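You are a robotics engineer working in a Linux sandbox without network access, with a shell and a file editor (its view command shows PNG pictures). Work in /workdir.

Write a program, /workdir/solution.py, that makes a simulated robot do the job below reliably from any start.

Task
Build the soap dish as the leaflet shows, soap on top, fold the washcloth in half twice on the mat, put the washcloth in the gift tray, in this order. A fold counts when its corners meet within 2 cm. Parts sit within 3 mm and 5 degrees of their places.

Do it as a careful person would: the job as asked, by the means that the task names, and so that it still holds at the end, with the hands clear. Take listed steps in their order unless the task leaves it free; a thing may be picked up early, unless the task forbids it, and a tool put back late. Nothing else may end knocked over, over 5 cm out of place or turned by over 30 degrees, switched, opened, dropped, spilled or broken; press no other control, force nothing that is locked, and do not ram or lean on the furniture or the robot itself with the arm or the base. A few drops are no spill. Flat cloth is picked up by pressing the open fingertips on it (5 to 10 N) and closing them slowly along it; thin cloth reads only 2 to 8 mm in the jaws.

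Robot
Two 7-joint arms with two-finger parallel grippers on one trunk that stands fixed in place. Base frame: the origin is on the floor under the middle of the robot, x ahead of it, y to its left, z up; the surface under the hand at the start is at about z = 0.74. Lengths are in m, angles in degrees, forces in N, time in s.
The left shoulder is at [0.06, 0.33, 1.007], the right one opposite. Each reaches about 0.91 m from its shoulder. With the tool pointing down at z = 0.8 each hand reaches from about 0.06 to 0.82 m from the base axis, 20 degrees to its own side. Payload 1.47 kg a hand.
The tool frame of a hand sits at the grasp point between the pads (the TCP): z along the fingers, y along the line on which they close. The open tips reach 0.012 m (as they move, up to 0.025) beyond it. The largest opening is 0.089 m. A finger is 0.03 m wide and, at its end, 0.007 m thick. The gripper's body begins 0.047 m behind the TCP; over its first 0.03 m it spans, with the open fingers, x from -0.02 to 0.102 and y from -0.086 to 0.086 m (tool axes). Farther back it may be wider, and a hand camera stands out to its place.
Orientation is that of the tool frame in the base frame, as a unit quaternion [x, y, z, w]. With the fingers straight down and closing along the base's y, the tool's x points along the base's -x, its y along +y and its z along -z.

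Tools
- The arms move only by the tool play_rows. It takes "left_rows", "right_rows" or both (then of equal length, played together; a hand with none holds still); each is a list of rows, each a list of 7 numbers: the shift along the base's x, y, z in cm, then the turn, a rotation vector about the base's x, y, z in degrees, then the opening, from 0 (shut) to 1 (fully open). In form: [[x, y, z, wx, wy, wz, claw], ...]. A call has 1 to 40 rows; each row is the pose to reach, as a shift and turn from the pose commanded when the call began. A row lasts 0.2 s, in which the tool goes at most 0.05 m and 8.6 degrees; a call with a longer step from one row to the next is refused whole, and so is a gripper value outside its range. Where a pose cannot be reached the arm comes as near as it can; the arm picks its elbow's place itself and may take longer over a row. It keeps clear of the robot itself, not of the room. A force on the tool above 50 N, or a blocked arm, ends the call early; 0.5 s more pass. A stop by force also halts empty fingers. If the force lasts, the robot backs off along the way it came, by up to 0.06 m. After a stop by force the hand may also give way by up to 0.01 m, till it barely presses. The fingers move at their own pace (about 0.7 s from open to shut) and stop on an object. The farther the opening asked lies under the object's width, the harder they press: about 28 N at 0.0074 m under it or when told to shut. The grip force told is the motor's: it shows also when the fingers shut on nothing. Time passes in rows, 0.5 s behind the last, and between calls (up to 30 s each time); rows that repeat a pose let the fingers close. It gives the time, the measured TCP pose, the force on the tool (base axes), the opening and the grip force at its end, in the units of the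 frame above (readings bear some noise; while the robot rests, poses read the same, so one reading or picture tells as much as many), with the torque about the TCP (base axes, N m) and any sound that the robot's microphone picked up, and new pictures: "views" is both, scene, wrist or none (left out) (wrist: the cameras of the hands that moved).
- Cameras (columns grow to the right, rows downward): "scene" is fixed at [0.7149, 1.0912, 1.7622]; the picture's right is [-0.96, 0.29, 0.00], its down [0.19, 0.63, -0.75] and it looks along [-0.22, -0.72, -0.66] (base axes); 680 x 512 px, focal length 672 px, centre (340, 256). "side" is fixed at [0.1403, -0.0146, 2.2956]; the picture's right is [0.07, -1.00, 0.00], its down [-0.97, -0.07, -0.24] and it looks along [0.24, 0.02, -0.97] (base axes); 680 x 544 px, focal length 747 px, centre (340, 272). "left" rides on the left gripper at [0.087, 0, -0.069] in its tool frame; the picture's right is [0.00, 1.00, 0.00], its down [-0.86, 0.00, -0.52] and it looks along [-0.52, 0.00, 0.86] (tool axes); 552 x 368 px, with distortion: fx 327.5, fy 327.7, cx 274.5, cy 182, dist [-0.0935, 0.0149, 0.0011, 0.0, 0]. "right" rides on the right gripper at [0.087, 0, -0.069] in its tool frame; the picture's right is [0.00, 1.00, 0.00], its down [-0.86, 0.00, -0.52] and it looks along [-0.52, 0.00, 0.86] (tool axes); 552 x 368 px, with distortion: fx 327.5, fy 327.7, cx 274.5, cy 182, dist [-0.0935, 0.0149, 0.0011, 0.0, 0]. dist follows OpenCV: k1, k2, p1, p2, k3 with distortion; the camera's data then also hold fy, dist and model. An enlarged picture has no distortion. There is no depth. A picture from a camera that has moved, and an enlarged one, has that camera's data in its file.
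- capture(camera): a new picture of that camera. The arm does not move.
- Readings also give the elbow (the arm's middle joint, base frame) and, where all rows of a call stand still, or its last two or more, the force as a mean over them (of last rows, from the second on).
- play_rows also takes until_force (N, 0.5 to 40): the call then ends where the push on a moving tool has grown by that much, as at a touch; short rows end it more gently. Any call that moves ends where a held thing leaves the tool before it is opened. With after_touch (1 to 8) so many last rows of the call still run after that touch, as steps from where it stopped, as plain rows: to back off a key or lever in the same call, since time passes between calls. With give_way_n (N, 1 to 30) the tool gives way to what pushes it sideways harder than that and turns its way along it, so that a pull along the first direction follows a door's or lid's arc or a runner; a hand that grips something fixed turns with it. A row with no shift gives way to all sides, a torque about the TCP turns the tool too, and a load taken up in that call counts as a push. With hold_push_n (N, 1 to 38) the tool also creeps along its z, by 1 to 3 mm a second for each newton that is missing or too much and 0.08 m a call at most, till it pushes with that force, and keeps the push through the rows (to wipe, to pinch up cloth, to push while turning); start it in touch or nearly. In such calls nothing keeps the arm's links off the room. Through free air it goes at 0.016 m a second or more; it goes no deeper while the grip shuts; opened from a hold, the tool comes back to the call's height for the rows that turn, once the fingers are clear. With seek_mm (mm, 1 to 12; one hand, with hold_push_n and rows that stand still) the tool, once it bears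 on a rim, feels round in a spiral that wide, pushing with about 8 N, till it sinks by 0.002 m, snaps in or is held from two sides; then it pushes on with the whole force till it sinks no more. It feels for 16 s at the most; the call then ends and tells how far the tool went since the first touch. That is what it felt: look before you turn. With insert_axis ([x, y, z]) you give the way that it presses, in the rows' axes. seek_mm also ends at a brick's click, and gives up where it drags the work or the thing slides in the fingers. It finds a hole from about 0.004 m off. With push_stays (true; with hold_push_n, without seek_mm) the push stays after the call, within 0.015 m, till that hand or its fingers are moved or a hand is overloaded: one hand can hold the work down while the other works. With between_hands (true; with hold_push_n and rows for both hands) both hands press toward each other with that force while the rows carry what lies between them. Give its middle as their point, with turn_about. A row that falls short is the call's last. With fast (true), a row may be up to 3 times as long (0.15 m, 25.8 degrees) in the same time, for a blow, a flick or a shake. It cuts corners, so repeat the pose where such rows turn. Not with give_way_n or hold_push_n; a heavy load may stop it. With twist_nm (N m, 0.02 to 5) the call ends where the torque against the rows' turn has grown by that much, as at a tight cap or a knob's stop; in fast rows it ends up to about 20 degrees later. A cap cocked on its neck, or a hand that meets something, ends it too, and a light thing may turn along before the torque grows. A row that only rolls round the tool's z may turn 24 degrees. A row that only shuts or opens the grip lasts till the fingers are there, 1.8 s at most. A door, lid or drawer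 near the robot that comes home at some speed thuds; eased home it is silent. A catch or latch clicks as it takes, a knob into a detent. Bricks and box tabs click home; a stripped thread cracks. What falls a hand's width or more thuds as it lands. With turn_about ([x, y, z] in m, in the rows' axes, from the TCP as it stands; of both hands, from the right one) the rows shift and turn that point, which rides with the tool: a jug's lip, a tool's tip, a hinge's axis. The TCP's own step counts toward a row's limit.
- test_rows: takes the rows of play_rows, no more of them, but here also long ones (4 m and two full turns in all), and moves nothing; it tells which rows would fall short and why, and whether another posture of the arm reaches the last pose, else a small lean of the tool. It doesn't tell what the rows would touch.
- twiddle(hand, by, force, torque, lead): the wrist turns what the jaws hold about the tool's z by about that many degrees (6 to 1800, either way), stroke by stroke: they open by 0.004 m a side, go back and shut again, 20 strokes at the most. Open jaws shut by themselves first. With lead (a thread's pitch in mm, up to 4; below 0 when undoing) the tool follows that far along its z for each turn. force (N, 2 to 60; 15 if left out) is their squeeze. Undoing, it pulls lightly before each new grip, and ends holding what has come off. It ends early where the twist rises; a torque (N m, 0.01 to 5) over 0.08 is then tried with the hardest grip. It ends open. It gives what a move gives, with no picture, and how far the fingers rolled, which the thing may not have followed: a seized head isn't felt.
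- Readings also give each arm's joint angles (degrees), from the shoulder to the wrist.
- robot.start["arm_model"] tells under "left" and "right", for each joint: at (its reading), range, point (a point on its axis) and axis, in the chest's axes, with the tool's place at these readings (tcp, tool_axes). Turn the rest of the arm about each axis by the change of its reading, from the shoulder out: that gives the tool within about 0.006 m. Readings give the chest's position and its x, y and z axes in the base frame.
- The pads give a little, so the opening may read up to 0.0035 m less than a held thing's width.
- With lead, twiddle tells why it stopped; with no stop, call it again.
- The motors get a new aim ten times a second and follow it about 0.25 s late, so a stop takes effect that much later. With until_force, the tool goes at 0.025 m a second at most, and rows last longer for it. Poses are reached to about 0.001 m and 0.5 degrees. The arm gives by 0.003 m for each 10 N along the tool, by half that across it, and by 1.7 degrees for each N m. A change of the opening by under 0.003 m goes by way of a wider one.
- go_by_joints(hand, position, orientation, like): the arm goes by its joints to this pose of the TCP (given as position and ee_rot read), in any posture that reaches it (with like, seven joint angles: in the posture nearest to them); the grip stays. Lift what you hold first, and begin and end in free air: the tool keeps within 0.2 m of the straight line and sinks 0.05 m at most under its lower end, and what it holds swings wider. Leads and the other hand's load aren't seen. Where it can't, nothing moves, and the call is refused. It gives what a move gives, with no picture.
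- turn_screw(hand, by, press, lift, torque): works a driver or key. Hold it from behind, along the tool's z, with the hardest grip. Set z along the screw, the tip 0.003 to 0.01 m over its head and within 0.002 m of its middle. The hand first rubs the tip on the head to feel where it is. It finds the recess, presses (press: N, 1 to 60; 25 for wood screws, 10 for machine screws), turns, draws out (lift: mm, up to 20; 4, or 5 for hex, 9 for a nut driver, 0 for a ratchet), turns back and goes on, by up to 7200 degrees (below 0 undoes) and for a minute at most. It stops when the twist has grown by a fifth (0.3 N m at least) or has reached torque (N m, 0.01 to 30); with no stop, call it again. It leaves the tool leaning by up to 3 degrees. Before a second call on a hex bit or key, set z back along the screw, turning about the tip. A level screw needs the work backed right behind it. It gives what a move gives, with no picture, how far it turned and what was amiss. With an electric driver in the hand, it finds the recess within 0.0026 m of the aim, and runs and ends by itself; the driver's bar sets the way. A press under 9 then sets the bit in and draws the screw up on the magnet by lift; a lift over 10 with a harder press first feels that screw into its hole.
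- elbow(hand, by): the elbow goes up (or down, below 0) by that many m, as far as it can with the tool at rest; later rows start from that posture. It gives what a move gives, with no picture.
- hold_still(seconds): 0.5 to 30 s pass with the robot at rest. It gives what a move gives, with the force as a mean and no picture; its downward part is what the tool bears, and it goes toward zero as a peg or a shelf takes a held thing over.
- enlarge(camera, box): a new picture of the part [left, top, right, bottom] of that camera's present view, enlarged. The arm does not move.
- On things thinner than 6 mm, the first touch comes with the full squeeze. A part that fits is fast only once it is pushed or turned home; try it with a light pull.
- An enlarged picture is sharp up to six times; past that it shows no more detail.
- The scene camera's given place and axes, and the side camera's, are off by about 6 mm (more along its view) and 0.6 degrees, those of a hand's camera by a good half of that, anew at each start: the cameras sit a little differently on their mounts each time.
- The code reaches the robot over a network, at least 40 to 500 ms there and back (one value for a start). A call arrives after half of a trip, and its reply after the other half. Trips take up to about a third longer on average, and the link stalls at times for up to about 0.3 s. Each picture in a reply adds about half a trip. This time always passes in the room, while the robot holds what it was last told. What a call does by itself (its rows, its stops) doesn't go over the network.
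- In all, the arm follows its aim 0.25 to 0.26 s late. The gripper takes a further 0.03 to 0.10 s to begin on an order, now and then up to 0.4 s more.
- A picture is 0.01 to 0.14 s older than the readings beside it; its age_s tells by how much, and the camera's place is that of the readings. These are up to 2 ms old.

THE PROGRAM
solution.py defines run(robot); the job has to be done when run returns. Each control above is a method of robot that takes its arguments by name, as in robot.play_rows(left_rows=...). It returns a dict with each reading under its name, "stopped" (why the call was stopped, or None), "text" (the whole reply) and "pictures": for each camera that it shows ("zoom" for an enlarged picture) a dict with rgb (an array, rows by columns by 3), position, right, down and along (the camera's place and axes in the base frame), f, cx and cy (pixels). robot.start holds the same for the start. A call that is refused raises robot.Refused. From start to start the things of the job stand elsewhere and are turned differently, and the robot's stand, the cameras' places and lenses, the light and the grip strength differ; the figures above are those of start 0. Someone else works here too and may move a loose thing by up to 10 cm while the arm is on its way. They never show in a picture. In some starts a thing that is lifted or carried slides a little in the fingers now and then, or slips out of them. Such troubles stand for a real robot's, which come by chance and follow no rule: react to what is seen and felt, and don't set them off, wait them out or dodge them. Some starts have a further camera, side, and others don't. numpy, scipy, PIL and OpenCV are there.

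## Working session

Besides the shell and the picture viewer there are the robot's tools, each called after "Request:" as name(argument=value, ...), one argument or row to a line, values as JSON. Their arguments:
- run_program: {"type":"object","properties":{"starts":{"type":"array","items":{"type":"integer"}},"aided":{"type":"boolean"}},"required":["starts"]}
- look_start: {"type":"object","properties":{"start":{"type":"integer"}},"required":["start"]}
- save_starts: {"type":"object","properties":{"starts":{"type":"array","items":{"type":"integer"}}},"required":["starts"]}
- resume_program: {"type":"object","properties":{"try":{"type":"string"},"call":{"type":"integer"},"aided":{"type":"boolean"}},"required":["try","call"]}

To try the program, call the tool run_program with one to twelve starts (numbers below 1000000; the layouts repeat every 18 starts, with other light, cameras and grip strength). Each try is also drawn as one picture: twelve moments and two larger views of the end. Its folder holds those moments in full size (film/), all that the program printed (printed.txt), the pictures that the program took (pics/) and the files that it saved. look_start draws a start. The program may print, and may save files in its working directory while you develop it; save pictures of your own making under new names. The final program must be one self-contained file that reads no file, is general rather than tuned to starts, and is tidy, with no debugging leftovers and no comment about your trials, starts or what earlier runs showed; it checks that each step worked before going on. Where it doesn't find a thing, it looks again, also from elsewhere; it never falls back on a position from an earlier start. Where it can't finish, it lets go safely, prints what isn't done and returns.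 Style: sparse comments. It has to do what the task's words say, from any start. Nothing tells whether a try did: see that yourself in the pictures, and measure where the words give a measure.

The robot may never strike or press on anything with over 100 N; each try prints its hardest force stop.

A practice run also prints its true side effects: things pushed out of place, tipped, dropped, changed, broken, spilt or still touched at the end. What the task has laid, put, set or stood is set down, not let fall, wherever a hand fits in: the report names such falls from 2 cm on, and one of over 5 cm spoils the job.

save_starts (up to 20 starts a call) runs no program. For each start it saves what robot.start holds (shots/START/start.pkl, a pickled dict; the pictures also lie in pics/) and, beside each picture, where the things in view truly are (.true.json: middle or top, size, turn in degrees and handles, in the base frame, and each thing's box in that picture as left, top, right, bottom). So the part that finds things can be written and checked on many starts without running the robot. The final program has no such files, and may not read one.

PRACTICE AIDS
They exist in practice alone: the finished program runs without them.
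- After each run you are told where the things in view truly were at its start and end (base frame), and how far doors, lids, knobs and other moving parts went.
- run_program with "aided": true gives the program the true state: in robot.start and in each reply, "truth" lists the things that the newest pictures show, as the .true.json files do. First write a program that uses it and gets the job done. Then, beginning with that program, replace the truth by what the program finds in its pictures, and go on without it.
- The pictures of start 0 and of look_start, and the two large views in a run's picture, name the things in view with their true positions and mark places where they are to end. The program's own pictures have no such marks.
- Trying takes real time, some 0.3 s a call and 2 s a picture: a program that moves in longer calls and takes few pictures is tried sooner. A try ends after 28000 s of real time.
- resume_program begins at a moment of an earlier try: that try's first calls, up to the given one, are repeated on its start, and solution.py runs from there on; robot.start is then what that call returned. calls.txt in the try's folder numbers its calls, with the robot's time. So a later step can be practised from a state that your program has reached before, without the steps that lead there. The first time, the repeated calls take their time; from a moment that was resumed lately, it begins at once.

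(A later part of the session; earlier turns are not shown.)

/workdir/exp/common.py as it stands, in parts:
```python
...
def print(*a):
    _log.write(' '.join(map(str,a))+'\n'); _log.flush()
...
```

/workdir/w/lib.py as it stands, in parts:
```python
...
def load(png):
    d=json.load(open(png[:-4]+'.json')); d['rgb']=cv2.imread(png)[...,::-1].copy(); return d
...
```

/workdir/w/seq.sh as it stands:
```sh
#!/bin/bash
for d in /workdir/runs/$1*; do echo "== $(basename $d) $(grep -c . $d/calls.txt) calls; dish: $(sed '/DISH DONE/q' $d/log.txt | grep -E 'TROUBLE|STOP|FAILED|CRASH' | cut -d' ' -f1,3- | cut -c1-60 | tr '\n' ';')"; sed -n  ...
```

Request:
run_program(
  starts=[115,109,210,214,202,205,200,201,207,209,213,215],
)

```text
start 115: the program ran to its end; ended at 1068 s after 480 calls; force stops 0; side effects: none; picture: runs/083_start115/film.png
truly, at the start (base frame, m): slat middle [0.396, 0.01, 0.75], turned -87.0 degrees; slat middle [0.424, 0.045, 0.75], turned 81.0 degrees; slat middle [0.489, 0.108, 0.748], turned 72.0 degrees; slat middle [0.452, -0.141, 0.75], turned 162.0 degrees; slat middle [0.597, -0.057, 0.75], turned -14.0 degrees; slat middle [0.508, -0.175, 0.75], turned 177.0 degrees; orange soap middle [0.475, -0.371, 0.758], turned -102.0 degrees; washcloth middle [0.594, 0.227, 0.758], its own corners [[0.607, 0.231, 0.743], [0.669, 0.124, 0.743], [0.475, 0.243, 0.743], [0.611, 0.381, 0.745]], 38% lying open; mat top [0.562, -0.14, 0.742], turned 90.0 degrees; gift tray inside top [0.475, -0.371, 0.745], turned 86.0 degrees; gift tray middle [0.539, -0.375, 0.753], turned -94.0 degrees; soap dish middle [0.64, -0.382, 0.753], turned -94.0 degrees; leaflet middle [0.898, -0.139, 0.873], turned -81.0 degrees
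truly, at the end (base frame, m): slat middle [0.631, -0.378, 0.763], turned -93.0 degrees; slat middle [0.631, -0.352, 0.763], turned 87.0 degrees; slat middle [0.633, -0.326, 0.763], turned 87.0 degrees; slat middle [0.628, -0.43, 0.762], turned 87.0 degrees; slat middle [0.629, -0.404, 0.762], turned -93.0 degrees; slat middle [0.627, -0.456, 0.762], turned 87.0 degrees; orange soap middle [0.631, -0.392, 0.784], turned -92.0 degrees; washcloth middle [0.476, -0.368, 0.758], its own corners [[0.401, -0.301, 0.75], [0.394, -0.303, 0.762], [0.403, -0.301, 0.769], [0.414, -0.3, 0.749]], 26% lying open; mat top [0.562, -0.14, 0.742], turned 90.0 degrees; gift tray inside top [0.475, -0.371, 0.745], turned 86.0 degrees; gift tray middle [0.539, -0.375, 0.753], turned -94.0 degrees; soap dish middle [0.63, -0.391, 0.753], turned -93.0 degrees
All done.

start 109: the program ran to its end; ended at 716 s after 347 calls; force stops 0; side effects: none; picture: runs/083_start109/film.png
truly, at the start (base frame, m): slat middle [0.539, 0.262, 0.748], turned 18.0 degrees; slat middle [0.441, 0.154, 0.75], turned 7.0 degrees; slat middle [0.478, 0.267, 0.748], turned 157.0 degrees; slat middle [0.709, 0.022, 0.75], turned 77.0 degrees; slat middle [0.565, -0.041, 0.75], turned -79.0 degrees; slat middle [0.555, 0.137, 0.75], turned 116.0 degrees; orange soap middle [0.67, -0.265, 0.759], turned 124.0 degrees; washcloth middle [0.705, 0.302, 0.761], its own corners [[0.713, 0.301, 0.743], [0.746, 0.19, 0.745], [0.62, 0.371, 0.743], [0.782, 0.431, 0.744]], 35% lying open; mat top [0.612, -0.04, 0.742], turned 90.0 degrees; gift tray inside top [0.67, -0.265, 0.746], turned -48.0 degrees; gift tray middle [0.622, -0.308, 0.753], turned 132.0 degrees; soap dish middle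 [0.547, -0.375, 0.753], turned 132.0 degrees
truly, at the end (base frame, m): slat middle [0.515, -0.348, 0.763], turned -47.0 degrees; slat middle [0.533, -0.368, 0.762], turned -47.0 degrees; slat middle [0.498, -0.329, 0.763], turned -47.0 degrees; slat middle [0.568, -0.405, 0.762], turned -47.0 degrees; slat middle [0.586, -0.425, 0.762], turned -48.0 degrees; slat middle [0.55, -0.386, 0.762], turned 133.0 degrees; orange soap middle [0.543, -0.377, 0.784], turned 133.0 degrees; washcloth middle [0.668, -0.268, 0.762], its own corners [[0.667, -0.372, 0.758], [0.653, -0.361, 0.769], [0.68, -0.357, 0.748], [0.677, -0.367, 0.75]], 25% lying open; mat top [0.612, -0.04, 0.742], turned 90.0 degrees; gift tray inside top [0.669, -0.266, 0.746], turned -48.0 degrees; soap dish middle [0.542, -0.377, 0.753], turned 133.0 degrees; brown soap bar middle [0.23, -0.769, 1.139], turned 89.0 degrees; gift tray middle [0.622, -0.308, 0.753], turned 132.0 degrees; brown soap bar middle [0.166, -0.759, 1.139], turned 93.0 degrees; brown soap bar middle [0.102, -0.773, 1.139], turned 90.0 degrees
All done.

start 210: the program ran to its end; ended at 1017 s after 422 calls; force stops 0; side effects: none; picture: runs/083_start210/film.png
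truly, at the start (base frame, m): slat middle [0.458, 0.237, 0.748], turned -93.0 degrees; slat middle [0.447, 0.186, 0.748], turned 74.0 degrees; slat middle [0.556, 0.331, 0.748], turned -92.0 degrees; slat middle [0.524, 0.069, 0.748], turned 115.0 degrees; slat middle [0.573, -0.027, 0.75], turned 102.0 degrees; slat middle [0.431, -0.01, 0.748], turned 139.0 degrees; orange soap middle [0.56, -0.347, 0.759], turned -40.0 degrees; washcloth middle [0.68, 0.16, 0.759], its own corners [[0.695, 0.163, 0.743], [0.751, 0.06, 0.743], [0.546, 0.182, 0.743], [0.703, 0.31, 0.744]], 39% lying open; mat top [0.612, -0.19, 0.742], turned 90.0 degrees; gift tray inside top [0.56, -0.347, 0.746], turned 148.0 degrees; gift tray middle [0.594, -0.293, 0.754], turned -32.0 degrees; soap dish middle [0.648, -0.207, 0.754], turned -32.0 degrees
truly, at the end (base frame, m): slat middle [0.621, -0.194, 0.763], turned 147.0 degrees; slat middle [0.642, -0.208, 0.763], turned -33.0 degrees; slat middle [0.599, -0.181, 0.763], turned 147.0 degrees; slat middle [0.665, -0.222, 0.763], turned 147.0 degrees; slat middle [0.708, -0.25, 0.763], turned 147.0 degrees; slat middle [0.686, -0.237, 0.763], turned 147.0 degrees; orange soap middle [0.654, -0.215, 0.785], turned -33.0 degrees; washcloth middle [0.558, -0.345, 0.76], its own corners [[0.462, -0.381, 0.754], [0.461, -0.383, 0.763], [0.464, -0.372, 0.771], [0.463, -0.375, 0.749]], 26% lying open; mat top [0.612, -0.19, 0.742], turned 90.0 degrees; gift tray inside top [0.56, -0.347, 0.746], turned 148.0 degrees
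All done.

start 214: the program ran to its end; ended at 510 s after 258 calls; force stops 0; side effects: none; picture: runs/083_start214/film.png
truly, at the start (base frame, m): slat middle [0.397, 0.236, 0.748], turned -103.0 degrees; slat middle [0.436, 0.374, 0.748], turned -56.0 degrees; slat middle [0.628, -0.056, 0.75], turned 140.0 degrees; slat middle [0.522, 0.101, 0.748], turned 100.0 degrees; slat middle [0.361, 0.116, 0.748], turned 124.0 degrees; slat middle [0.464, 0.013, 0.75], turned -34.0 degrees; orange soap middle [0.52, -0.397, 0.758], turned 0.0 degrees; washcloth middle [0.556, 0.247, 0.76], its own corners [[0.563, 0.243, 0.743], [0.61, 0.142, 0.743], [0.457, 0.269, 0.743], [0.599, 0.388, 0.744]], 32% lying open; mat top [0.512, -0.09, 0.742], turned 90.0 degrees; gift tray inside top [0.52, -0.397, 0.745], turned -172.0 degrees; soap dish middle [0.497, -0.234, 0.754], turned 8.0 degrees; gift tray middle [0.511, -0.334, 0.753], turned 8.0 degrees
truly, at the end (base frame, m): slat middle [0.465, -0.239, 0.764], turned -172.0 degrees; slat middle [0.439, -0.242, 0.764], turned -172.0 degrees; slat middle [0.567, -0.224, 0.764], turned -172.0 degrees; slat middle [0.516, -0.231, 0.764], turned 8.0 degrees; slat middle [0.49, -0.235, 0.764], turned 8.0 degrees; slat middle [0.541, -0.228, 0.764], turned 9.0 degrees; orange soap middle [0.503, -0.233, 0.785], turned 9.0 degrees; washcloth middle [0.521, -0.388, 0.759], its own corners [[0.427, -0.349, 0.761], [0.428, -0.347, 0.754], [0.429, -0.347, 0.748], [0.435, -0.345, 0.768]], 25% lying open; mat top [0.512, -0.09, 0.742], turned 90.0 degrees; gift tray inside top [0.521, -0.397, 0.745], turned -172.0 degrees; gift tray middle [0.512, -0.334, 0.753], turned 8.0 degrees; soap dish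 middle [0.503, -0.233, 0.754], turned 8.0 degrees
All done.

start 202: the program ran to its end; ended at 1123 s after 500 calls; force stops 0; side effects: none; picture: runs/083_start202/film.png
truly, at the start (base frame, m): slat middle [0.553, 0.496, 0.748], turned 40.0 degrees; slat middle [0.441, 0.139, 0.75], turned -25.0 degrees; slat middle [0.474, 0.274, 0.748], turned 64.0 degrees; slat middle [0.612, 0.174, 0.75], turned -104.0 degrees; slat middle [0.469, 0.007, 0.75], turned 129.0 degrees; slat middle [0.464, 0.436, 0.748], turned -29.0 degrees; orange soap middle [0.52, -0.305, 0.758], turned -142.0 degrees; washcloth middle [0.608, 0.37, 0.759], its own corners [[0.618, 0.374, 0.743], [0.663, 0.256, 0.743], [0.494, 0.413, 0.743], [0.653, 0.512, 0.744]], 37% lying open; mat top [0.562, 0.01, 0.742], turned 90.0 degrees; gift tray inside top [0.52, -0.305, 0.745], turned 46.0 degrees; gift tray middle [0.566, -0.35, 0.753], turned -134.0 degrees
truly, at the end (base frame, m): slat middle [0.687, -0.374, 0.762], turned -133.0 degrees; slat middle [0.616, -0.449, 0.762], turned -133.0 degrees; slat middle [0.651, -0.412, 0.762], turned -133.0 degrees; slat middle [0.633, -0.431, 0.762], turned 47.0 degrees; slat middle [0.598, -0.468, 0.762], turned 47.0 degrees; slat middle [0.67, -0.393, 0.762], turned 47.0 degrees; orange soap middle [0.642, -0.422, 0.783], turned -133.0 degrees; washcloth middle [0.519, -0.304, 0.759], its own corners [[0.423, -0.314, 0.749], [0.418, -0.324, 0.754], [0.418, -0.326, 0.759], [0.423, -0.314, 0.772]], 26% lying open; mat top [0.562, 0.01, 0.742], turned 90.0 degrees; gift tray inside top [0.521, -0.305, 0.745], turned 46.0 degrees; gift tray middle [0.567, -0.35, 0.753], turned -134.0 degrees; soap dish middle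 [0.642, -0.421, 0.752], turned -133.0 degrees; brown soap bar middle [0.18, -0.719, 1.139], turned 89.0 degrees; brown soap bar middle [0.116, -0.709, 1.139], turned 93.0 degrees
All done.

start 205: the program ran to its end; ended at 761 s after 339 calls; force stops 0; side effects: none; picture: runs/083_start205/film.png
truly, at the start (base frame, m): slat middle [0.396, 0.01, 0.75], turned -87.0 degrees; slat middle [0.424, 0.045, 0.75], turned 81.0 degrees; slat middle [0.489, 0.108, 0.748], turned 72.0 degrees; slat middle [0.452, -0.14, 0.75], turned 162.0 degrees; slat middle [0.597, -0.057, 0.75], turned -14.0 degrees; slat middle [0.508, -0.175, 0.75], turned 177.0 degrees; orange soap middle [0.475, -0.371, 0.758], turned -102.0 degrees; washcloth middle [0.593, 0.228, 0.758], its own corners [[0.607, 0.231, 0.743], [0.669, 0.124, 0.743], [0.475, 0.243, 0.743], [0.61, 0.382, 0.745]], 38% lying open; mat top [0.562, -0.14, 0.742], turned 90.0 degrees; gift tray inside top [0.475, -0.371, 0.745], turned 86.0 degrees; gift tray middle [0.539, -0.375, 0.753], turned -94.0 degrees; soap dish middle [0.64, -0.382, 0.753], turned -94.0 degrees
truly, at the end (base frame, m): slat middle [0.64, -0.376, 0.763], turned -95.0 degrees; slat middle [0.642, -0.351, 0.763], turned 85.0 degrees; slat middle [0.644, -0.324, 0.763], turned 85.0 degrees; slat middle [0.632, -0.454, 0.762], turned 85.0 degrees; slat middle [0.635, -0.428, 0.762], turned -95.0 degrees; slat middle [0.638, -0.402, 0.762], turned 85.0 degrees; orange soap middle [0.638, -0.39, 0.784], turned -96.0 degrees; washcloth middle [0.475, -0.368, 0.757], its own corners [[0.393, -0.304, 0.762], [0.396, -0.301, 0.756], [0.409, -0.298, 0.749], [0.403, -0.303, 0.772]], 26% lying open; mat top [0.562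, -0.14, 0.742], turned 90.0 degrees; gift tray inside top [0.476, -0.371, 0.745], turned 86.0 degrees; gift tray middle [0.539, -0.375, 0.753], turned -94.0 degrees; soap dish middle [0.639, -0.389, 0.753], turned -95.0 degrees
All done.

start 200: the program ran to its end; ended at 578 s after 286 calls; force stops 0; side effects: none; picture: runs/083_start200/film.png
truly, at the start (base frame, m): slat middle [0.511, 0.125, 0.75], turned 133.0 degrees; slat middle [0.521, 0.418, 0.748], turned 93.0 degrees; slat middle [0.445, 0.423, 0.748], turned 177.0 degrees; slat middle [0.546, -0.077, 0.75], turned 88.0 degrees; slat middle [0.41, 0.087, 0.75], turned 124.0 degrees; slat middle [0.669, -0.067, 0.75], turned 178.0 degrees; orange soap middle [0.467, -0.383, 0.757], turned -94.0 degrees; washcloth middle [0.618, 0.338, 0.759], its own corners [[0.63, 0.34, 0.743], [0.686, 0.237, 0.743], [0.498, 0.367, 0.743], [0.647, 0.488, 0.744]], 37% lying open; mat top [0.562, -0.04, 0.742], turned 90.0 degrees; gift tray inside top [0.467, -0.383, 0.744], turned 94.0 degrees; gift tray middle [0.531, -0.379, 0.752], turned -86.0 degrees; soap dish middle [0.632, -0.372, 0.752], turned -86.0 degrees
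truly, at the end (base frame, m): slat middle [0.633, -0.367, 0.761], turned 94.0 degrees; slat middle [0.63, -0.314, 0.761], turned -86.0 degrees; slat middle [0.632, -0.341, 0.761], turned -86.0 degrees; slat middle [0.639, -0.444, 0.761], turned 94.0 degrees; slat middle [0.635, -0.393, 0.761], turned 94.0 degrees; slat middle [0.636, -0.418, 0.761], turned 94.0 degrees; orange soap middle [0.635, -0.381, 0.783], turned -86.0 degrees; washcloth middle [0.466, -0.375, 0.756], its own corners [[0.386, -0.32, 0.77], [0.382, -0.318, 0.756], [0.383, -0.314, 0.747], [0.397, -0.315, 0.747]], 26% lying open; mat top [0.562, -0.04, 0.742], turned 90.0 degrees; gift tray inside top [0.468, -0.383, 0.744], turned 94.0 degrees; gift tray middle [0.532, -0.379, 0.752], turned -86.0 degrees; soap dish middle [0.634, -0.38, 0.752], turned -86.0 degrees; brown soap bar middle [0.18, -0.769, 1.139], turned 89.0 degrees; brown soap bar middle [0.116, -0.759, 1.139], turned 93.0 degrees
All done.

start 201: the program ran to its end; ended at 761 s after 307 calls; force stops 0; side effects: none; picture: runs/083_start201/film.png
truly, at the start (base frame, m): slat middle [0.627, 0.439, 0.748], turned 64.0 degrees; slat middle [0.562, 0.363, 0.748], turned -126.0 degrees; slat middle [0.773, -0.042, 0.75], turned -89.0 degrees; slat middle [0.473, -0.013, 0.75], turned -16.0 degrees; slat middle [0.513, 0.186, 0.748], turned -63.0 degrees; slat middle [0.658, -0.179, 0.75], turned -57.0 degrees; orange soap middle [0.608, -0.532, 0.757], turned -25.0 degrees; washcloth middle [0.76, 0.27, 0.759], its own corners [[0.769, 0.268, 0.742], [0.789, 0.147, 0.743], [0.661, 0.332, 0.743], [0.835, 0.406, 0.744]], 38% lying open; mat top [0.662, -0.09, 0.742], turned 90.0 degrees; gift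 tray inside top [0.608, -0.532, 0.744], turned 163.0 degrees; soap dish middle [0.655, -0.374, 0.752], turned -17.0 degrees; gift tray middle [0.626, -0.471, 0.752], turned -17.0 degrees
truly, at the end (base frame, m): slat middle [0.606, -0.354, 0.761], turned -17.0 degrees; slat middle [0.631, -0.362, 0.761], turned 163.0 degrees; slat middle [0.705, -0.386, 0.761], turned -17.0 degrees; slat middle [0.68, -0.378, 0.761], turned -18.0 degrees; slat middle [0.656, -0.37, 0.761], turned 163.0 degrees; slat middle [0.73, -0.394, 0.761], turned -18.0 degrees; orange soap middle [0.669, -0.376, 0.783], turned -18.0 degrees; washcloth middle [0.604, -0.533, 0.757], its own corners [[0.523, -0.597, 0.759], [0.521, -0.596, 0.753], [0.523, -0.584, 0.747], [0.525, -0.586, 0.769]], 26% lying open; mat top [0.662, -0.09, 0.742], turned 90.0 degrees; gift tray inside top [0.608, -0.532, 0.744], turned 163.0 degrees; gift tray middle [0.627, -0.471, 0.752], turned -17.0 degrees; soap dish middle [0.668, -0.374, 0.752], turned -17.0 degrees
All done.

start 207: the program ran to its end; ended at 676 s after 317 calls; force stops 0; side effects: none; picture: runs/083_start207/film.png
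truly, at the start (base frame, m): slat middle [0.438, 0.538, 0.748], turned -152.0 degrees; slat middle [0.557, 0.126, 0.75], turned 116.0 degrees; slat middle [0.393, 0.214, 0.75], turned -122.0 degrees; slat middle [0.506, 0.336, 0.748], turned 18.0 degrees; slat middle [0.41, 0.358, 0.748], turned -165.0 degrees; slat middle [0.569, 0.007, 0.75], turned -110.0 degrees; orange soap middle [0.6, -0.339, 0.758], turned 24.0 degrees; washcloth middle [0.66, 0.376, 0.759], its own corners [[0.662, 0.377, 0.742], [0.693, 0.263, 0.743], [0.569, 0.432, 0.743], [0.734, 0.499, 0.744]], 35% lying open; mat top [0.562, 0.06, 0.742], turned 90.0 degrees; gift tray inside top [0.6, -0.339, 0.745], turned -148.0 degrees; soap dish middle [0.512, -0.2, 0.754], turned 32.0 degrees; gift tray middle [0.566, -0.285, 0.753], turned 32.0 degrees
truly, at the end (base frame, m): slat middle [0.465, -0.224, 0.762], turned -147.0 degrees; slat middle [0.552, -0.168, 0.763], turned 33.0 degrees; slat middle [0.53, -0.181, 0.763], turned -147.0 degrees; slat middle [0.509, -0.196, 0.763], turned 33.0 degrees; slat middle [0.487, -0.21, 0.762], turned -147.0 degrees; slat middle [0.574, -0.153, 0.764], turned -147.0 degrees; orange soap middle [0.521, -0.189, 0.784], turned 34.0 degrees; washcloth middle [0.583, -0.331, 0.762], its own corners [[0.476, -0.324, 0.762], [0.479, -0.321, 0.769], [0.5, -0.332, 0.747], [0.484, -0.335, 0.753]], 24% lying open; mat top [0.562, 0.06, 0.742], turned 90.0 degrees; gift tray inside top [0.601, -0.339, 0.745], turned -148.0 degrees; gift tray middle [0.567, -0.284, 0.753], turned 32.0 degrees; soap dish middle [0.519, -0.189, 0.753], turned 33.0 degrees
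All done.

start 209: the program ran to its end; ended at 682 s after 267 calls; force stops 0; side effects: none; picture: runs/083_start209/film.png
truly, at the start (base frame, m): slat middle [0.558, -0.026, 0.75], turned 67.0 degrees; slat middle [0.646, 0.043, 0.748], turned -90.0 degrees; slat middle [0.657, -0.236, 0.75], turned 24.0 degrees; slat middle [0.564, 0.11, 0.748], turned -124.0 degrees; slat middle [0.568, -0.233, 0.75], turned -88.0 degrees; slat middle [0.779, -0.146, 0.75], turned 150.0 degrees; orange soap middle [0.61, -0.465, 0.757], turned 175.0 degrees; washcloth middle [0.68, 0.247, 0.761], its own corners [[0.685, 0.243, 0.742], [0.744, 0.148, 0.744], [0.57, 0.264, 0.743], [0.711, 0.385, 0.744]], 32% lying open; mat top [0.662, -0.14, 0.742], turned 90.0 degrees; gift tray inside top [0.61, -0.465, 0.744], turned 3.0 degrees; gift tray middle [0.614, -0.529, 0.752], turned -177.0 degrees; soap dish middle [0.62, -0.63, 0.752], turned -177.0 degrees
truly, at the end (base frame, m): slat middle [0.607, -0.634, 0.761], turned 4.0 degrees; slat middle [0.58, -0.636, 0.761], turned -176.0 degrees; slat middle [0.684, -0.628, 0.761], turned 4.0 degrees; slat middle [0.555, -0.637, 0.761], turned -176.0 degrees; slat middle [0.658, -0.63, 0.761], turned -176.0 degrees; slat middle [0.632, -0.632, 0.761], turned -176.0 degrees; orange soap middle [0.62, -0.633, 0.783], turned -176.0 degrees; washcloth middle [0.595, -0.472, 0.756], its own corners [[0.531, -0.544, 0.769], [0.533, -0.555, 0.758], [0.532, -0.556, 0.752], [0.538, -0.544, 0.747]], 26% lying open; mat top [0.662, -0.14, 0.742], turned 90.0 degrees; gift tray inside top [0.611, -0.466, 0.744], turned 3.0 degrees; gift tray middle [0.614, -0.53, 0.752], turned -177.0 degrees; soap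 dish middle [0.619, -0.632, 0.752], turned -176.0 degrees; brown soap bar middle [0.28, -0.868, 1.139], turned 89.0 degrees; brown soap bar middle [0.216, -0.859, 1.139], turned 93.0 degrees; brown soap bar middle [0.152, -0.873, 1.139], turned 90.0 degrees
All done.

start 213: the program ran to its end; ended at 588 s after 266 calls; force stops 0; side effects: none; picture: runs/083_start213/film.png
truly, at the start (base frame, m): slat middle [0.511, 0.475, 0.748], turned -31.0 degrees; slat middle [0.481, 0.369, 0.748], turned -69.0 degrees; slat middle [0.71, 0.193, 0.749], turned -93.0 degrees; slat middle [0.564, 0.262, 0.748], turned -14.0 degrees; slat middle [0.606, 0.082, 0.75], turned 40.0 degrees; slat middle [0.492, 0.134, 0.75], turned -17.0 degrees; orange soap middle [0.663, -0.325, 0.757], turned 96.0 degrees; washcloth middle [0.718, 0.386, 0.76], its own corners [[0.732, 0.387, 0.743], [0.772, 0.28, 0.743], [0.593, 0.426, 0.743], [0.771, 0.528, 0.744]], 37% lying open; mat top [0.612, 0.01, 0.742], turned 90.0 degrees; gift tray inside top [0.663, -0.325, 0.744], turned -76.0 degrees; soap dish middle [0.503, -0.364, 0.752], turned 104.0 degrees; gift tray middle [0.601, -0.34, 0.752], turned 104.0 degrees
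truly, at the end (base frame, m): slat middle [0.485, -0.3, 0.761], turned 104.0 degrees; slat middle [0.492, -0.325, 0.761], turned 104.0 degrees; slat middle [0.503, -0.376, 0.761], turned 104.0 degrees; slat middle [0.497, -0.351, 0.761], turned 104.0 degrees; slat middle [0.516, -0.426, 0.761], turned -76.0 degrees; slat middle [0.51, -0.401, 0.761], turned -76.0 degrees; orange soap middle [0.501, -0.363, 0.783], turned 103.0 degrees; washcloth middle [0.661, -0.318, 0.757], its own corners [[0.721, -0.232, 0.753], [0.721, -0.233, 0.759], [0.71, -0.236, 0.772], [0.714, -0.241, 0.747]], 26% lying open; mat top [0.612, 0.01, 0.742], turned 90.0 degrees; gift tray inside top [0.663, -0.325, 0.744], turned -76.0 degrees; soap dish middle [0.501, -0.363, 0.752], turned 104.0 degrees; gift tray middle [0.601, -0.34, 0.752], turned 104.0 degrees; brown soap bar middle [0.23, -0.719, 1.139], turned 89.0 degrees; brown soap bar middle [0.166, -0.709, 1.139], turned 93.0 degrees; brown soap bar middle [0.102, -0.723, 1.139], turned 90.0 degrees
All done.

start 215: the program ran to its end; ended at 716 s after 350 calls; force stops 0; side effects: none; picture: runs/083_start215/film.png
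truly, at the start (base frame, m): slat middle [0.591, 0.194, 0.75], turned -110.0 degrees; slat middle [0.472, 0.403, 0.748], turned -17.0 degrees; slat middle [0.464, 0.13, 0.75], turned 46.0 degrees; slat middle [0.556, -0.015, 0.75], turned -128.0 degrees; slat middle [0.397, 0.309, 0.748], turned 157.0 degrees; slat middle [0.385, 0.039, 0.75], turned -44.0 degrees; orange soap middle [0.652, -0.287, 0.758], turned 69.0 degrees; washcloth middle [0.606, 0.347, 0.76], its own corners [[0.613, 0.344, 0.743], [0.66, 0.242, 0.743], [0.507, 0.369, 0.743], [0.649, 0.488, 0.744]], 32% lying open; mat top [0.562, 0.01, 0.742], turned 90.0 degrees; gift tray inside top [0.652, -0.287, 0.745], turned -103.0 degrees; soap dish middle [0.492, -0.249, 0.753], turned 77.0 degrees; gift tray middle [0.59, -0.272, 0.753], turned 77.0 degrees
truly, at the end (base frame, m): slat middle [0.502, -0.246, 0.763], turned 76.0 degrees; slat middle [0.515, -0.195, 0.763], turned 76.0 degrees; slat middle [0.496, -0.271, 0.762], turned 76.0 degrees; slat middle [0.484, -0.321, 0.762], turned -104.0 degrees; slat middle [0.508, -0.221, 0.763], turned -104.0 degrees; slat middle [0.49, -0.296, 0.762], turned -104.0 degrees; orange soap middle [0.499, -0.259, 0.784], turned 76.0 degrees; washcloth middle [0.655, -0.272, 0.758], its own corners [[0.595, -0.195, 0.77], [0.585, -0.192, 0.761], [0.591, -0.193, 0.752], [0.601, -0.2, 0.749]], 26% lying open; mat top [0.562, 0.01, 0.742], turned 90.0 degrees; gift tray inside top [0.653, -0.287, 0.745], turned -103.0 degrees; soap dish middle [0.499, -0.258, 0.753], turned 76.0 degrees; gift tray middle [0.591, -0.272, 0.753], turned 77.0 degrees
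All done.
```

```bash
cd /workdir; bash w/seq.sh 083 | cut -c1-700; for d in runs/083*; do echo "== ${d: -3}"; sed -n '/DISH DONE/,$p' $d/log.txt | grep -E "PROBE (arc|hitched|shut)| inset 0| cant | clamp |sides 2" | tail -13 | awk '/PROBE/{printf "%s %.1f | ", $4, $NF*1000} /inset/{printf "in %.0f lag %.0f | ", $4*1000,$6*1000} /cant/{printf "cant %.0f ",$4} / clamp /{printf "room %.0f yaw %.0f | ", $(NF-1)*1000,$NF} /sides/{printf "%s%s,%s,%s ", $5,$6,$7,$8}'; echo; done
```

```text
== 083_start109 347 calls; dish: #84 STOP stopped in row 12 (right hand): the held thing left;#84 TROUBLE a part slipped out of the fingers;
|0.35 |0.58 pair [#202 STOP stopped in row 9 (left hand): the held thing ] SLIP |0.49 |0.39 pair t0.147 |0.50 pair t0.148 |0.79 pair t0.137 |0.99 S0T |0.50 S1T |0.26 S2T pull |0.26 S2T posture |0.24 S2T #342 t711 ALL DONE 
== 083_start115 480 calls; dish: #44 STOP stopped in row 11 (right hand): the held thing left;#44 TROUBLE a part slipped out of the fingers;
|0.37 pair MISS |0.37 |0.68 pair [#189 STOP stopped in row 7 (left hand): the held thing ] SLIP |0.67 pair t0.140 |0.62 pair t0.132 |0.99 pair t0.144 |0.99 pair [#280 STOP stopped in row 10 (left hand): the held thing] SLIP |0.59 pair t0.131 |0.69 pair MISS |0.69 pair t0.117 |0.85 pair t0.136 |1 pair t0.146 |0.99 pair t0.136 posture |0.99 S0T |0.49 S1T |0.25 S2T pull |0.25 S2T |0.26 S2T #475 t1062 ALL DONE 
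== 083_start200 286 calls; dish: #86 STOP stopped in row 26 (left hand): the held thing left ;#86 TROUBLE a part slipped out of the fingers;
|0.37 |0.78 pair t0.129 |0.83 pair t0.146 |0.99 S0T |0.49 S1T |0.25 S2T pull |0.24 S2T |0.25 S2T #281 t572 ALL DONE 
== 083_start201 307 calls; dish: #91 TROUBLE the grip missed;
|0.37 |0.76 pair [#204 STOP stopped in row 4 (left hand): the held thing ] SLIP |0.75 pair t0.105 |0.95 S0T |0.49 S1T ONE |0.49 S1T |0.24 S2T pull posture |0.24 S2T |0.25 S2T #302 t752 ALL DONE 
== 083_start202 500 calls; dish: 
|0.37 |0.76 pair t0.117 |1.00 S0T |0.51 S1T ONE |0.51 S1T |0.26 S2T pull |0.25 S2T pull |0.25 S2T [#293 REOPEN 2 the washcloth's corners do not meet] pair t0.063 |0.34 |0.50 MISS |0.50 |0.33 pair t0.114 |0.44 pair MISS |0.44 NOPINCH |0.44 |0.38 pair t0.149 |0.45 pair t0.143 |1.01 S0T |0.50 S1T |0.25 S2T pull posture |0.25 S2T |0.25 S2T #495 t1117 ALL DONE 
== 083_start205 339 calls; dish: #20 TROUBLE the grip missed;
|0.37 pair MISS |0.38 |0.68 pair t0.101 |1.00 S0T |0.49 S1T [#218 REOPEN 1 the washcloth's corners do not meet] pair t0.122 |1.02 pair t0.136 posture |1.00 S0T |0.50 S1T |0.25 S2T pull posture |0.25 S2T pull |0.25 S2T |0.25 S2T #334 t754 ALL DONE 
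== 083_start207 317 calls; dish: #18 TROUBLE the grip missed;
|0.34 [#195 STOP stopped in row 19 (left hand): the held thing] SLIP |0.51 |0.48 |0.39 pair t0.123 |1.01 S0T |0.50 S1T ONE |0.49 S1T posture |0.25 S2T pull |0.25 S2T |0.24 S2T #312 t669 ALL DONE 
== 083_start209 267 calls; dish: 
|0.30 |0.82 pair t0.116 |0.78 pair t0.137 |0.96 S0T |0.48 S1T |0.25 S2T pull |0.24 S2T |0.25 S2T #262 t674 ALL DONE 
== 083_start210 422 calls; dish: #129 STOP stopped in row 7 (right hand): the held thing left;#129 TROUBLE a part slipped out of the fingers;#147 STOP stopped in row 7 (right hand): the held thing left;#147 TROUBLE a part slipped out of the fingers;
|0.37 pair MISS |0.37 |0.66 |0.50 |0.57 pair NOPINCH |0.59 pair t0.114 |0.98 S0T |0.50 S1T ONE |0.50 S1T |0.25 S2T pull |0.25 S2T [#300 REOPEN 2 the washcloth's corners do not meet] |0.39 pair t0.125 |0.47 pair t0.092 |0.91 pair [#359 STOP stopped in row 6 (left hand): the held thing ] t0.144 |0.99 S0T |0.51 S1T |0.25 S2T pull |0.25 S2T |0.25 S2T #417 t1010 ALL DONE 
== 083_start213 266 calls; dish: #74 TROUBLE a part slipped out of the fingers;#85 TROUBLE the grip missed;
|0.36 |0.77 pair t0.121 |1.00 S0T |0.50 S1T |0.25 S2T pull |0.24 S2T |0.25 S2T #261 t581 ALL DONE 
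== 083_start214 258 calls; dish: 
|0.30 |0.55 pair t0.147 |0.97 S0T |0.48 S1T ONE |0.48 S1T |0.24 S2T pull |0.23 S2T |0.24 S2T #253 t504 ALL DONE 
== 083_start215 350 calls; dish: #98 STOP stopped in row 7 (left hand): the held thing left t;#98 TROUBLE a part slipped out of the fingers;#108 STOP stopped in row 24 (left hand): the held thing left;#108 TROUBLE a part slipped out of the fingers;#129 TROUBLE a slat does not sit in its pocket;
|0.32 |0.69 pair [#262 STOP stopped in row 5 (left hand): the held thing ] t0.129 |0.83 pair t0.138 |1.00 S0T |0.50 S1T |0.26 S2T pull |0.25 S2T |0.25 S2T #345 t710 ALL DONE 
== 109
arc 2.6 | [0.1470.153,0.155,0.147] in 15 lag 4 | cant 19 room -76 yaw 2 | hitched 8.1 | [0.1460.151,0.155,0.148] in 18 lag 4 | cant 20 room 15 yaw 3 | shut 9.4 | [0.1510.144,0.142,0.135] in 16 lag 4 | 
== 115
arc 4.6 | [0.150.157,0.154,0.147] in 12 lag 4 | cant 15 room -156 yaw -2 | hitched 11.9 | [0.1450.155,0.153,0.147] in 11 lag 4 | cant 12 room 15 yaw 1 | shut 9.0 | [0.1540.156,0.15,0.151] in 8 lag 4 | 
== 200
arc 4.7 | [0.1490.158,0.14,0.145] in 0 lag 6 | cant 11 room -83 yaw 4 | hitched 11.6 | [0.1450.149,0.142,0.148] in 0 lag 6 | cant 11 room 19 yaw 3 | shut 10.5 | [0.1520.145,0.151,0.15] in 0 lag 6 | 
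== 201
arc 5.2 | [0.1490.152,0.151,0.142] in 11 lag 5 | cant 12 room -82 yaw -1 | hitched 10.2 | [0.1430.15,0.149,0.147] in 11 lag 5 | cant 12 room 15 yaw -1 | shut 9.9 | [0.1510.154,0.152,0.149] in 11 lag 5 | 
== 202
arc 4.8 | [0.1490.156,0.15,0.147] in 9 lag 4 | cant 12 room -82 yaw 3 | hitched 9.2 | [0.1430.15,0.152,0.15] in 9 lag 4 | cant 12 room 14 yaw 5 | shut 9.6 | [0.1510.154,0.144,0.142] in 9 lag 4 | 
== 205
hitched 10.2 | [0.1470.156,0.152,0.148] in 10 lag 6 | cant 11 room 8 yaw 5 | hitched 9.0 | [0.1450.147,0.149,0.148] in 11 lag 6 | cant 11 room 20 yaw 4 | shut 9.8 | [0.1520.153,0.151,0.143] in 9 lag 6 | 
== 207
arc 4.0 | [0.1480.151,0.146,0.143] in 10 lag -1 | cant 13 room -80 yaw -10 | hitched 10.1 | [0.1430.139,0.159,0.144] in 7 lag -1 | cant 13 room 27 yaw -8 | shut 10.5 | [0.150.148,0.149,0.139] in 0 lag -1 | 
== 209
arc 4.4 | [0.1480.155,0.149,0.145] in 11 lag 4 | cant 12 room -82 yaw 5 | hitched 10.6 | [0.1420.145,0.148,0.147] in 9 lag 4 | cant 12 room 20 yaw 1 | shut 11.1 | [0.150.148,0.15,0.153] in 9 lag 4 | 
== 210
arc 4.8 | [0.1540.145,0.151,0.147] in 10 lag 1 | cant 13 room -43 yaw -8 | hitched 9.4 | [0.1390.153,0.151,0.147] in 11 lag 1 | cant 14 room 17 yaw -6 | shut 10.2 | [0.1460.154,0.149,0.146] in 11 lag 1 | 
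== 213
arc 4.6 | [0.1480.156,0.151,0.147] in 9 lag 5 | cant 12 room -83 yaw -4 | hitched 11.5 | [0.1480.145,0.142,0.149] in 8 lag 5 | cant 12 room 18 yaw -4 | shut 10.1 | [0.150.15,0.15,0.149] in 9 lag 5 | 
== 214
arc 3.5 | [0.1460.149,0.145,0.143] in 18 lag 4 | cant 20 room -84 yaw -2 | hitched 15.6 | [0.1420.143,0.147,0.145] in 16 lag 4 | cant 20 room 13 yaw -2 | shut 10.1 | [0.1510.143,0.152,0.143] in 9 lag 4 | 
== 215
arc 3.2 | [0.1470.158,0.152,0.147] in 15 lag 5 | cant 18 room -80 yaw -7 | hitched 9.2 | [0.1440.156,0.154,0.149] in 13 lag 5 | cant 15 room 21 yaw -7 | shut 10.8 | [0.1520.149,0.152,0.152] in 9 lag 5 | 
```

```bash
cd /workdir; python3 - <<'E'
import cv2,glob,numpy as np
rows=[]
for s in (109,207,115):
    fs=sorted(glob.glob(f'/workdir/runs/083_start{s}/pics/*.png'))
    fs=[fs[-7],fs[-5],fs[-2]]
    rows.append(np.hstack([cv2.putText(cv2.imread(f),f'{s} '+f[-13:],(5,20),0,.6,(0,0,255),2) for f in fs]))
cv2.imwrite('/workdir/w/a.png',np.vstack(rows))
E
```

```text
(no output)
```

View /workdir/w/a.png

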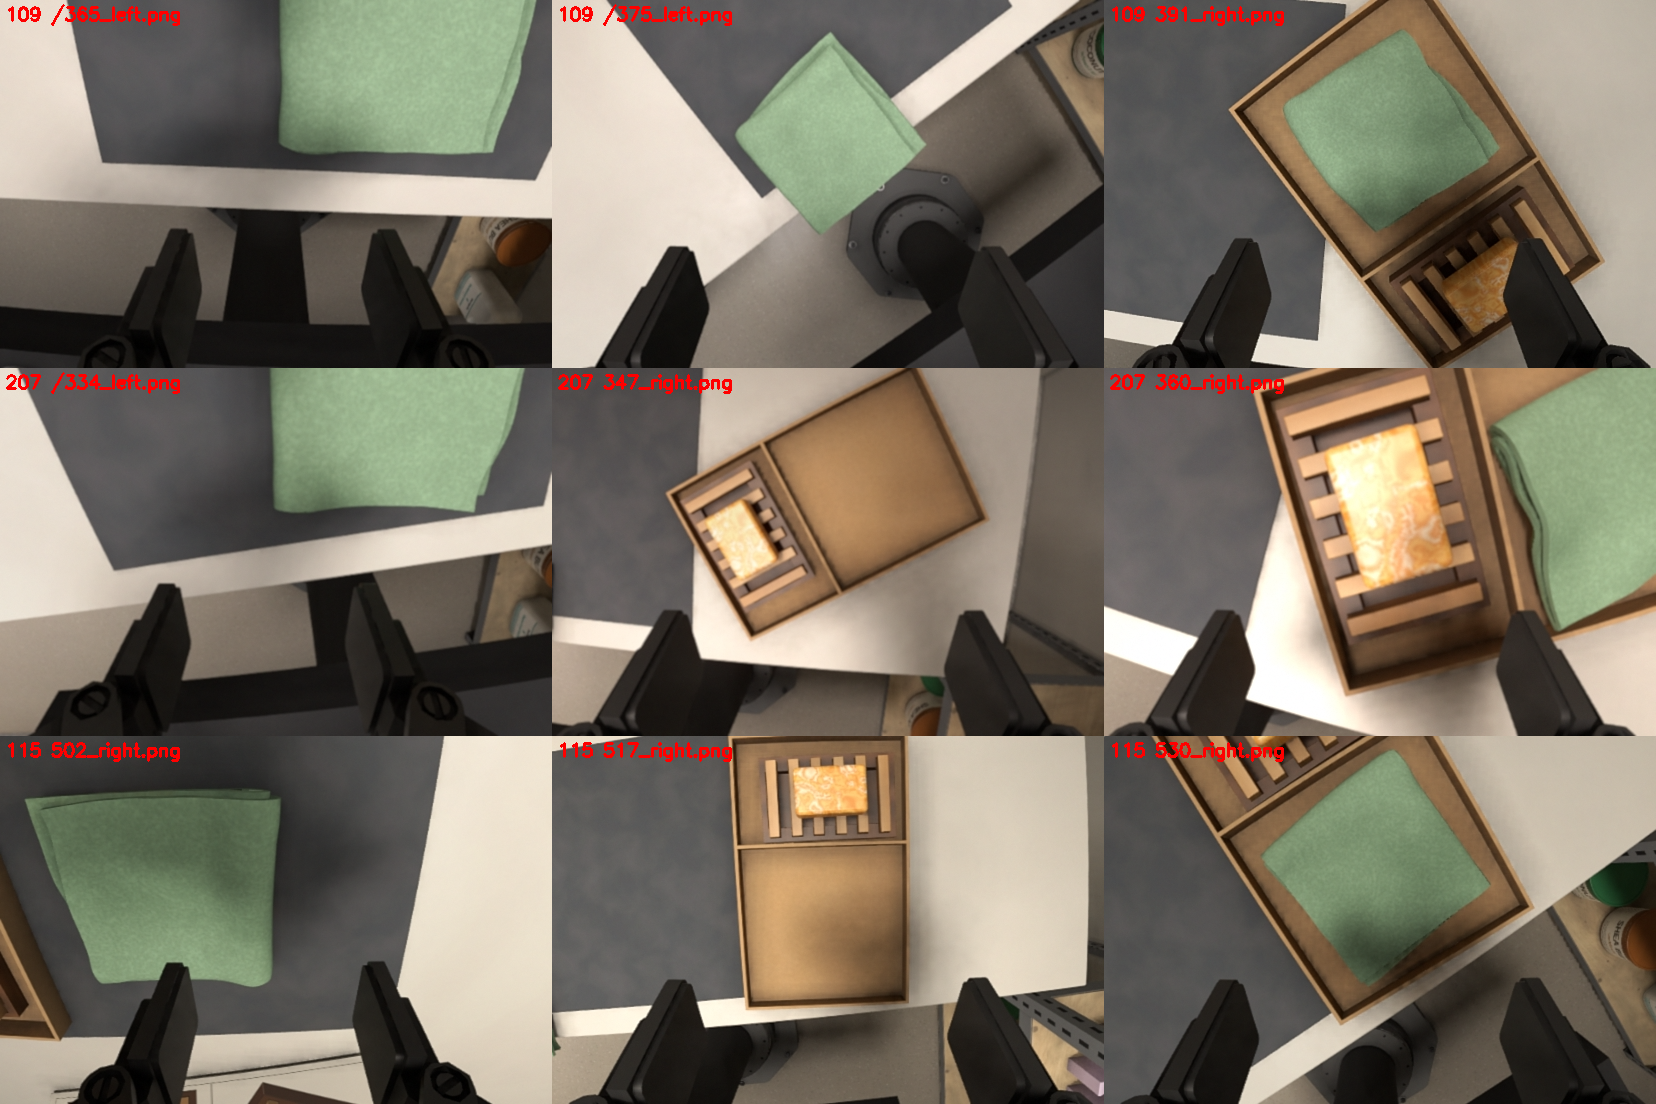

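```bash
cd /workdir; cat > w/t33.py <<'E'
import re,glob,pickle,numpy as np
F={115:[[401,-301,750],[394,-303,762],[403,-301,769],[414,-300,749]],109:[[667,-372,758],[653,-361,769],[680,-357,748],[677,-367,750]],
210:[[462,-381,754],[461,-383,763],[464,-372,771],[463,-375,749]],214:[[427,-349,761],[428,-347,754],[429,-347,748],[435,-345,768]],
202:[[423,-314,749],[418,-324,754],[418,-326,759],[423,-314,772]],205:[[393,-304,762],[396,-301,756],[409,-298,749],[403,-303,772]],
200:[[386,-320,770],[382,-318,756],[383,-314,747.5],[397,-315,747]],201:[[523,-597,759],[521,-596,753],[523,-584,747],[525,-586,769]],
207:[[476,-324,762],[479,-321,769],[500,-332,747],[484,-335,753]],209:[[531,-544,769],[533,-555,758],[532,-556,752],[538,-544,747]],
213:[[721,-232,753],[721,-233,759],[710,-236,772],[714,-241,747]],215:[[595,-195,770],[585,-192,761],[591,-193,752],[601,-200,749]]}
for d in sorted(glob.glob('/workdir/runs/08[123]*')):
    s=int(d.split('start')[1]); t=open(d+'/log.txt').read()
    if 'DISH DONE' not in t: continue
    t=t.split('DISH DONE')[1]
    st=pickle.load(open(max(glob.glob(d+'/state[0-9]*.pkl'),key=lambda f:int(re.findall(r'\d+',f)[-1])),'rb')); side=st['fold_side']
    if '083' in d:
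        c=np.array(F[s],float); c=c[np.argsort(c[:,2])]; a=np.radians(st['fold_yaw']); e=np.array([np.cos(a),np.sin(a)]); f=np.array([-e[1],e[0]])*side
        q=c[:,:2]-c[0,:2]; res=f"al {np.round(q@f).astype(int)} ac {np.round(q@e).astype(int)} z {(c[:,2]-c[0,2]).astype(int)}"; xy=max(np.linalg.norm(p-r) for p in q for r in q)
    else:
        l=[l for l in t.split('\n') if 'STATE 2' in l][-1]; res=re.search(r'along.*(?= xy )',l).group(0).replace(',','').replace('along','al').replace('across','ac'); xy=int(re.search(r' xy (\d+)',l).group(1))
    S=[np.array(x.split(),float)*1000 for x in re.findall(r'sides 2 \[(.*?)\]',t)]; I=[float(x)*1000 for x in re.findall(r' inset ([\d.]+)',t)]
    rooms=[float(x)*1000 for x in re.findall(r' clamp .* (-?[\d.]+)\] ',t)]; sh=float(re.findall(r'PROBE shut .*?\] (0\.\d+)',t)[-1])*1000
    k=2 if side<0 else 0
    print(f"{xy:3.0f} {s:4d} open/crease {S[-3][k]:.0f}/{S[-3][2-k]:.0f} {S[-2][k]:.0f}/{S[-2][2-k]:.0f} near {S[-3][1]:.0f} {S[-2][1]:.0f} tray {S[-1].astype(int)} in {I[-3]:.0f} {I[-2]:.0f} {I[-1]:.0f} room {rooms[-1]:.0f} shut {sh:.1f} {res}")
E
python3 w/t33.py | sort -n
```

```text
  9  214 open/crease 145/146 147/142 near 149 143 tray [151 143 152 143] in 18 16 9 room 13 shut 10.1 al [ 0  1  3 -6] ac [0 0 1 0] z [ 0  6 13 20]
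 11  210 open/crease 151/154 151/139 near 145 153 tray [146 154 149 146] in 10 11 11 room 17 shut 10.2 al [ 0  6  8 -3] ac [0 2 2 0] z [ 0  5 14 22]
 12  213 open/crease 148/151 148/142 near 156 145 tray [150 150 150 149] in 9 8 9 room 18 shut 10.1 al [ 0  9  9 -3] ac [ 0 -7 -6 -6] z [ 0  6 12 25]
 13   63 open/crease 152/151 152/144 near 154 157 tray [151 153 141 138] in 8 9 8 room 15 shut 10.3 al [0 10 12 0] ac [0 3 4 2] z [7 14 19 32]
 13  121 open/crease 146/140 145/134 near 153 143 tray [150 149 149 143] in 14 14 10 room 10 shut 9.9 al [0 8 9 -4] ac [0 0 1 4] z [7 15 20 30]
 13  201 open/crease 151/149 149/143 near 152 150 tray [151 154 152 149] in 11 11 11 room 15 shut 9.9 al [ 0 12 13  2] ac [0 0 2 2] z [ 0  6 12 22]
 13  202 open/crease 150/149 152/143 near 156 150 tray [151 154 144 142] in 9 9 9 room 14 shut 9.6 al [ 0 11 13  0] ac [0 2 3 0] z [ 0  5 10 23]
 13  209 open/crease 149/148 148/142 near 155 145 tray [150 148 150 153] in 11 9 9 room 20 shut 11.1 al [ 0 11 10 -1] ac [ 0 -7 -6 -7] z [ 0  5 11 22]
 14   69 open/crease 150/151 149/145 near 151 143 tray [149 139 151 149] in 10 9 8 room 21 shut 10.2 al [0 9 9 0] ac [0 -8 -11 -9] z [7 12 19 27]
 14  108 open/crease 142/151 140/142 near 153 149 tray [149 147 151 150] in 11 13 12 room 18 shut 9.9 al [0 10 11 -4] ac [0 -3 -2 -3] z [7 12 18 29]
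 15  118 open/crease 145/141 147/128 near 150 136 tray [150 147 145 149] in 9 10 8 room 22 shut 9.9 al [0 13 15 3] ac [0 -5 -4 -3] z [7 15 20 31]
 15  122 open/crease 151/147 152/142 near 152 152 tray [152 152 145 131] in 13 15 12 room 10 shut 9.6 al [0 5 9 -6] ac [0 -7 -9 -9] z [7 13 19 26]
 15  200 open/crease 140/149 142/145 near 158 149 tray [152 145 151 150] in 0 0 0 room 19 shut 10.5 al [ 0 14 15 12] ac [ 0 -4  0  3] z [ 0  0  9 23]
 16   57 open/crease 150/148 151/144 near 156 145 tray [148 134 146 150] in 17 14 7 room 21 shut 9.8 al [0 5 5 -3] ac [0 -10 -15 -13] z [7 10 18 28]
 17   71 open/crease 161/149 162/142 near 144 144 tray [152 145 147 146] in 13 12 7 room 16 shut 9.6 al [0 7 5 -2] ac [0 -1 -16 -16] z [9 13 19 27]
 17  116 open/crease 142/149 142/142 near 155 148 tray [151 149 150 143] in 18 15 9 room 17 shut 10.4 al [0 17 15 3] ac [0 -1 -1 -1] z [7 11 18 27]
 17  124 open/crease 150/147 151/144 near 158 156 tray [152 153 150 152] in 11 12 6 room 13 shut 9.6 al [0 7 17 8] ac [0 2 2 4] z [8 13 20 32]
 17  205 open/crease 152/147 149/145 near 156 147 tray [152 153 151 143] in 10 11 9 room 20 shut 9.8 al [ 0 13 16  6] ac [0 2 5 5] z [ 0  7 13 23]
 18  113 open/crease 147/148 147/142 near 156 147 tray [152 156 147 147] in 11 9 11 room 15 shut 10.3 al [0 12 17 5] ac [0 3 4 4] z [8 11 21 32]
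 18  215 open/crease 152/147 154/144 near 158 156 tray [152 149 152 152] in 15 13 9 room 21 shut 10.8 al [ 0 11 17  6] ac [ 0 -6 -6 -4] z [ 0  3 12 21]
 19   65 open/crease 153/148 140/141 near 154 143 tray [151 135 147 154] in 15 14 14 room 22 shut 10.7 al [0 6 3 -12] ac [0 -10 -16 -14] z [7 10 15 29]
 20   64 open/crease 151/145 148/143 near 157 150 tray [152 148 150 150] in 14 13 9 room 24 shut 10.1 al [0 12 19 9] ac [0 -5 -6 -5] z [7 8 17 27]
 20  114 open/crease 144/136 143/132 near 158 158 tray [145 152 152 149] in 11 12 11 room 13 shut 10.3 al [0 14 20 13] ac [0 -4 -3 7] z [9 12 17 29]
 20  115 open/crease 154/150 153/145 near 157 155 tray [154 156 150 151] in 12 11 8 room 15 shut 9.0 al [ 0 13 20 11] ac [0 1 2 1] z [ 0  1 13 20]
 21   61 open/crease 154/143 153/144 near 160 159 tray [152 155 148 151] in 16 13 12 room 22 shut 10.5 al [0 12 20 5] ac [0 -2 -5 -5] z [9 11 19 26]
 22   68 open/crease 152/146 141/139 near 160 151 tray [149 152 149 151] in 15 11 8 room 20 shut 10.9 al [0 16 22 12] ac [0 4 2 1] z [7 7 15 25]
 22  112 open/crease 150/155 152/150 near 161 152 tray [157 155 149 152] in 11 11 9 room 15 shut 10.0 al [0 7 22 12] ac [0 -1 -1 -1] z [9 13 20 26]
 25  207 open/crease 146/148 159/143 near 151 139 tray [150 148 149 139] in 10 7 0 room 27 shut 10.5 al [ 0 15 14 10] ac [  0  -7 -21 -21] z [ 0  6 15 22]
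 27  109 open/crease 155/147 155/146 near 153 151 tray [151 144 142 135] in 15 18 16 room 15 shut 9.4 al [  0   6   3 -14] ac [  0  -9 -20 -23] z [ 0  2 10 21]
 30  120 open/crease 152/153 155/141 near 139 143 tray [150 146 138 135] in 12 18 9 room 12 shut 9.5 al [0 30 27 14] ac [0 1 -10 -12] z [9 9 23 37]
```

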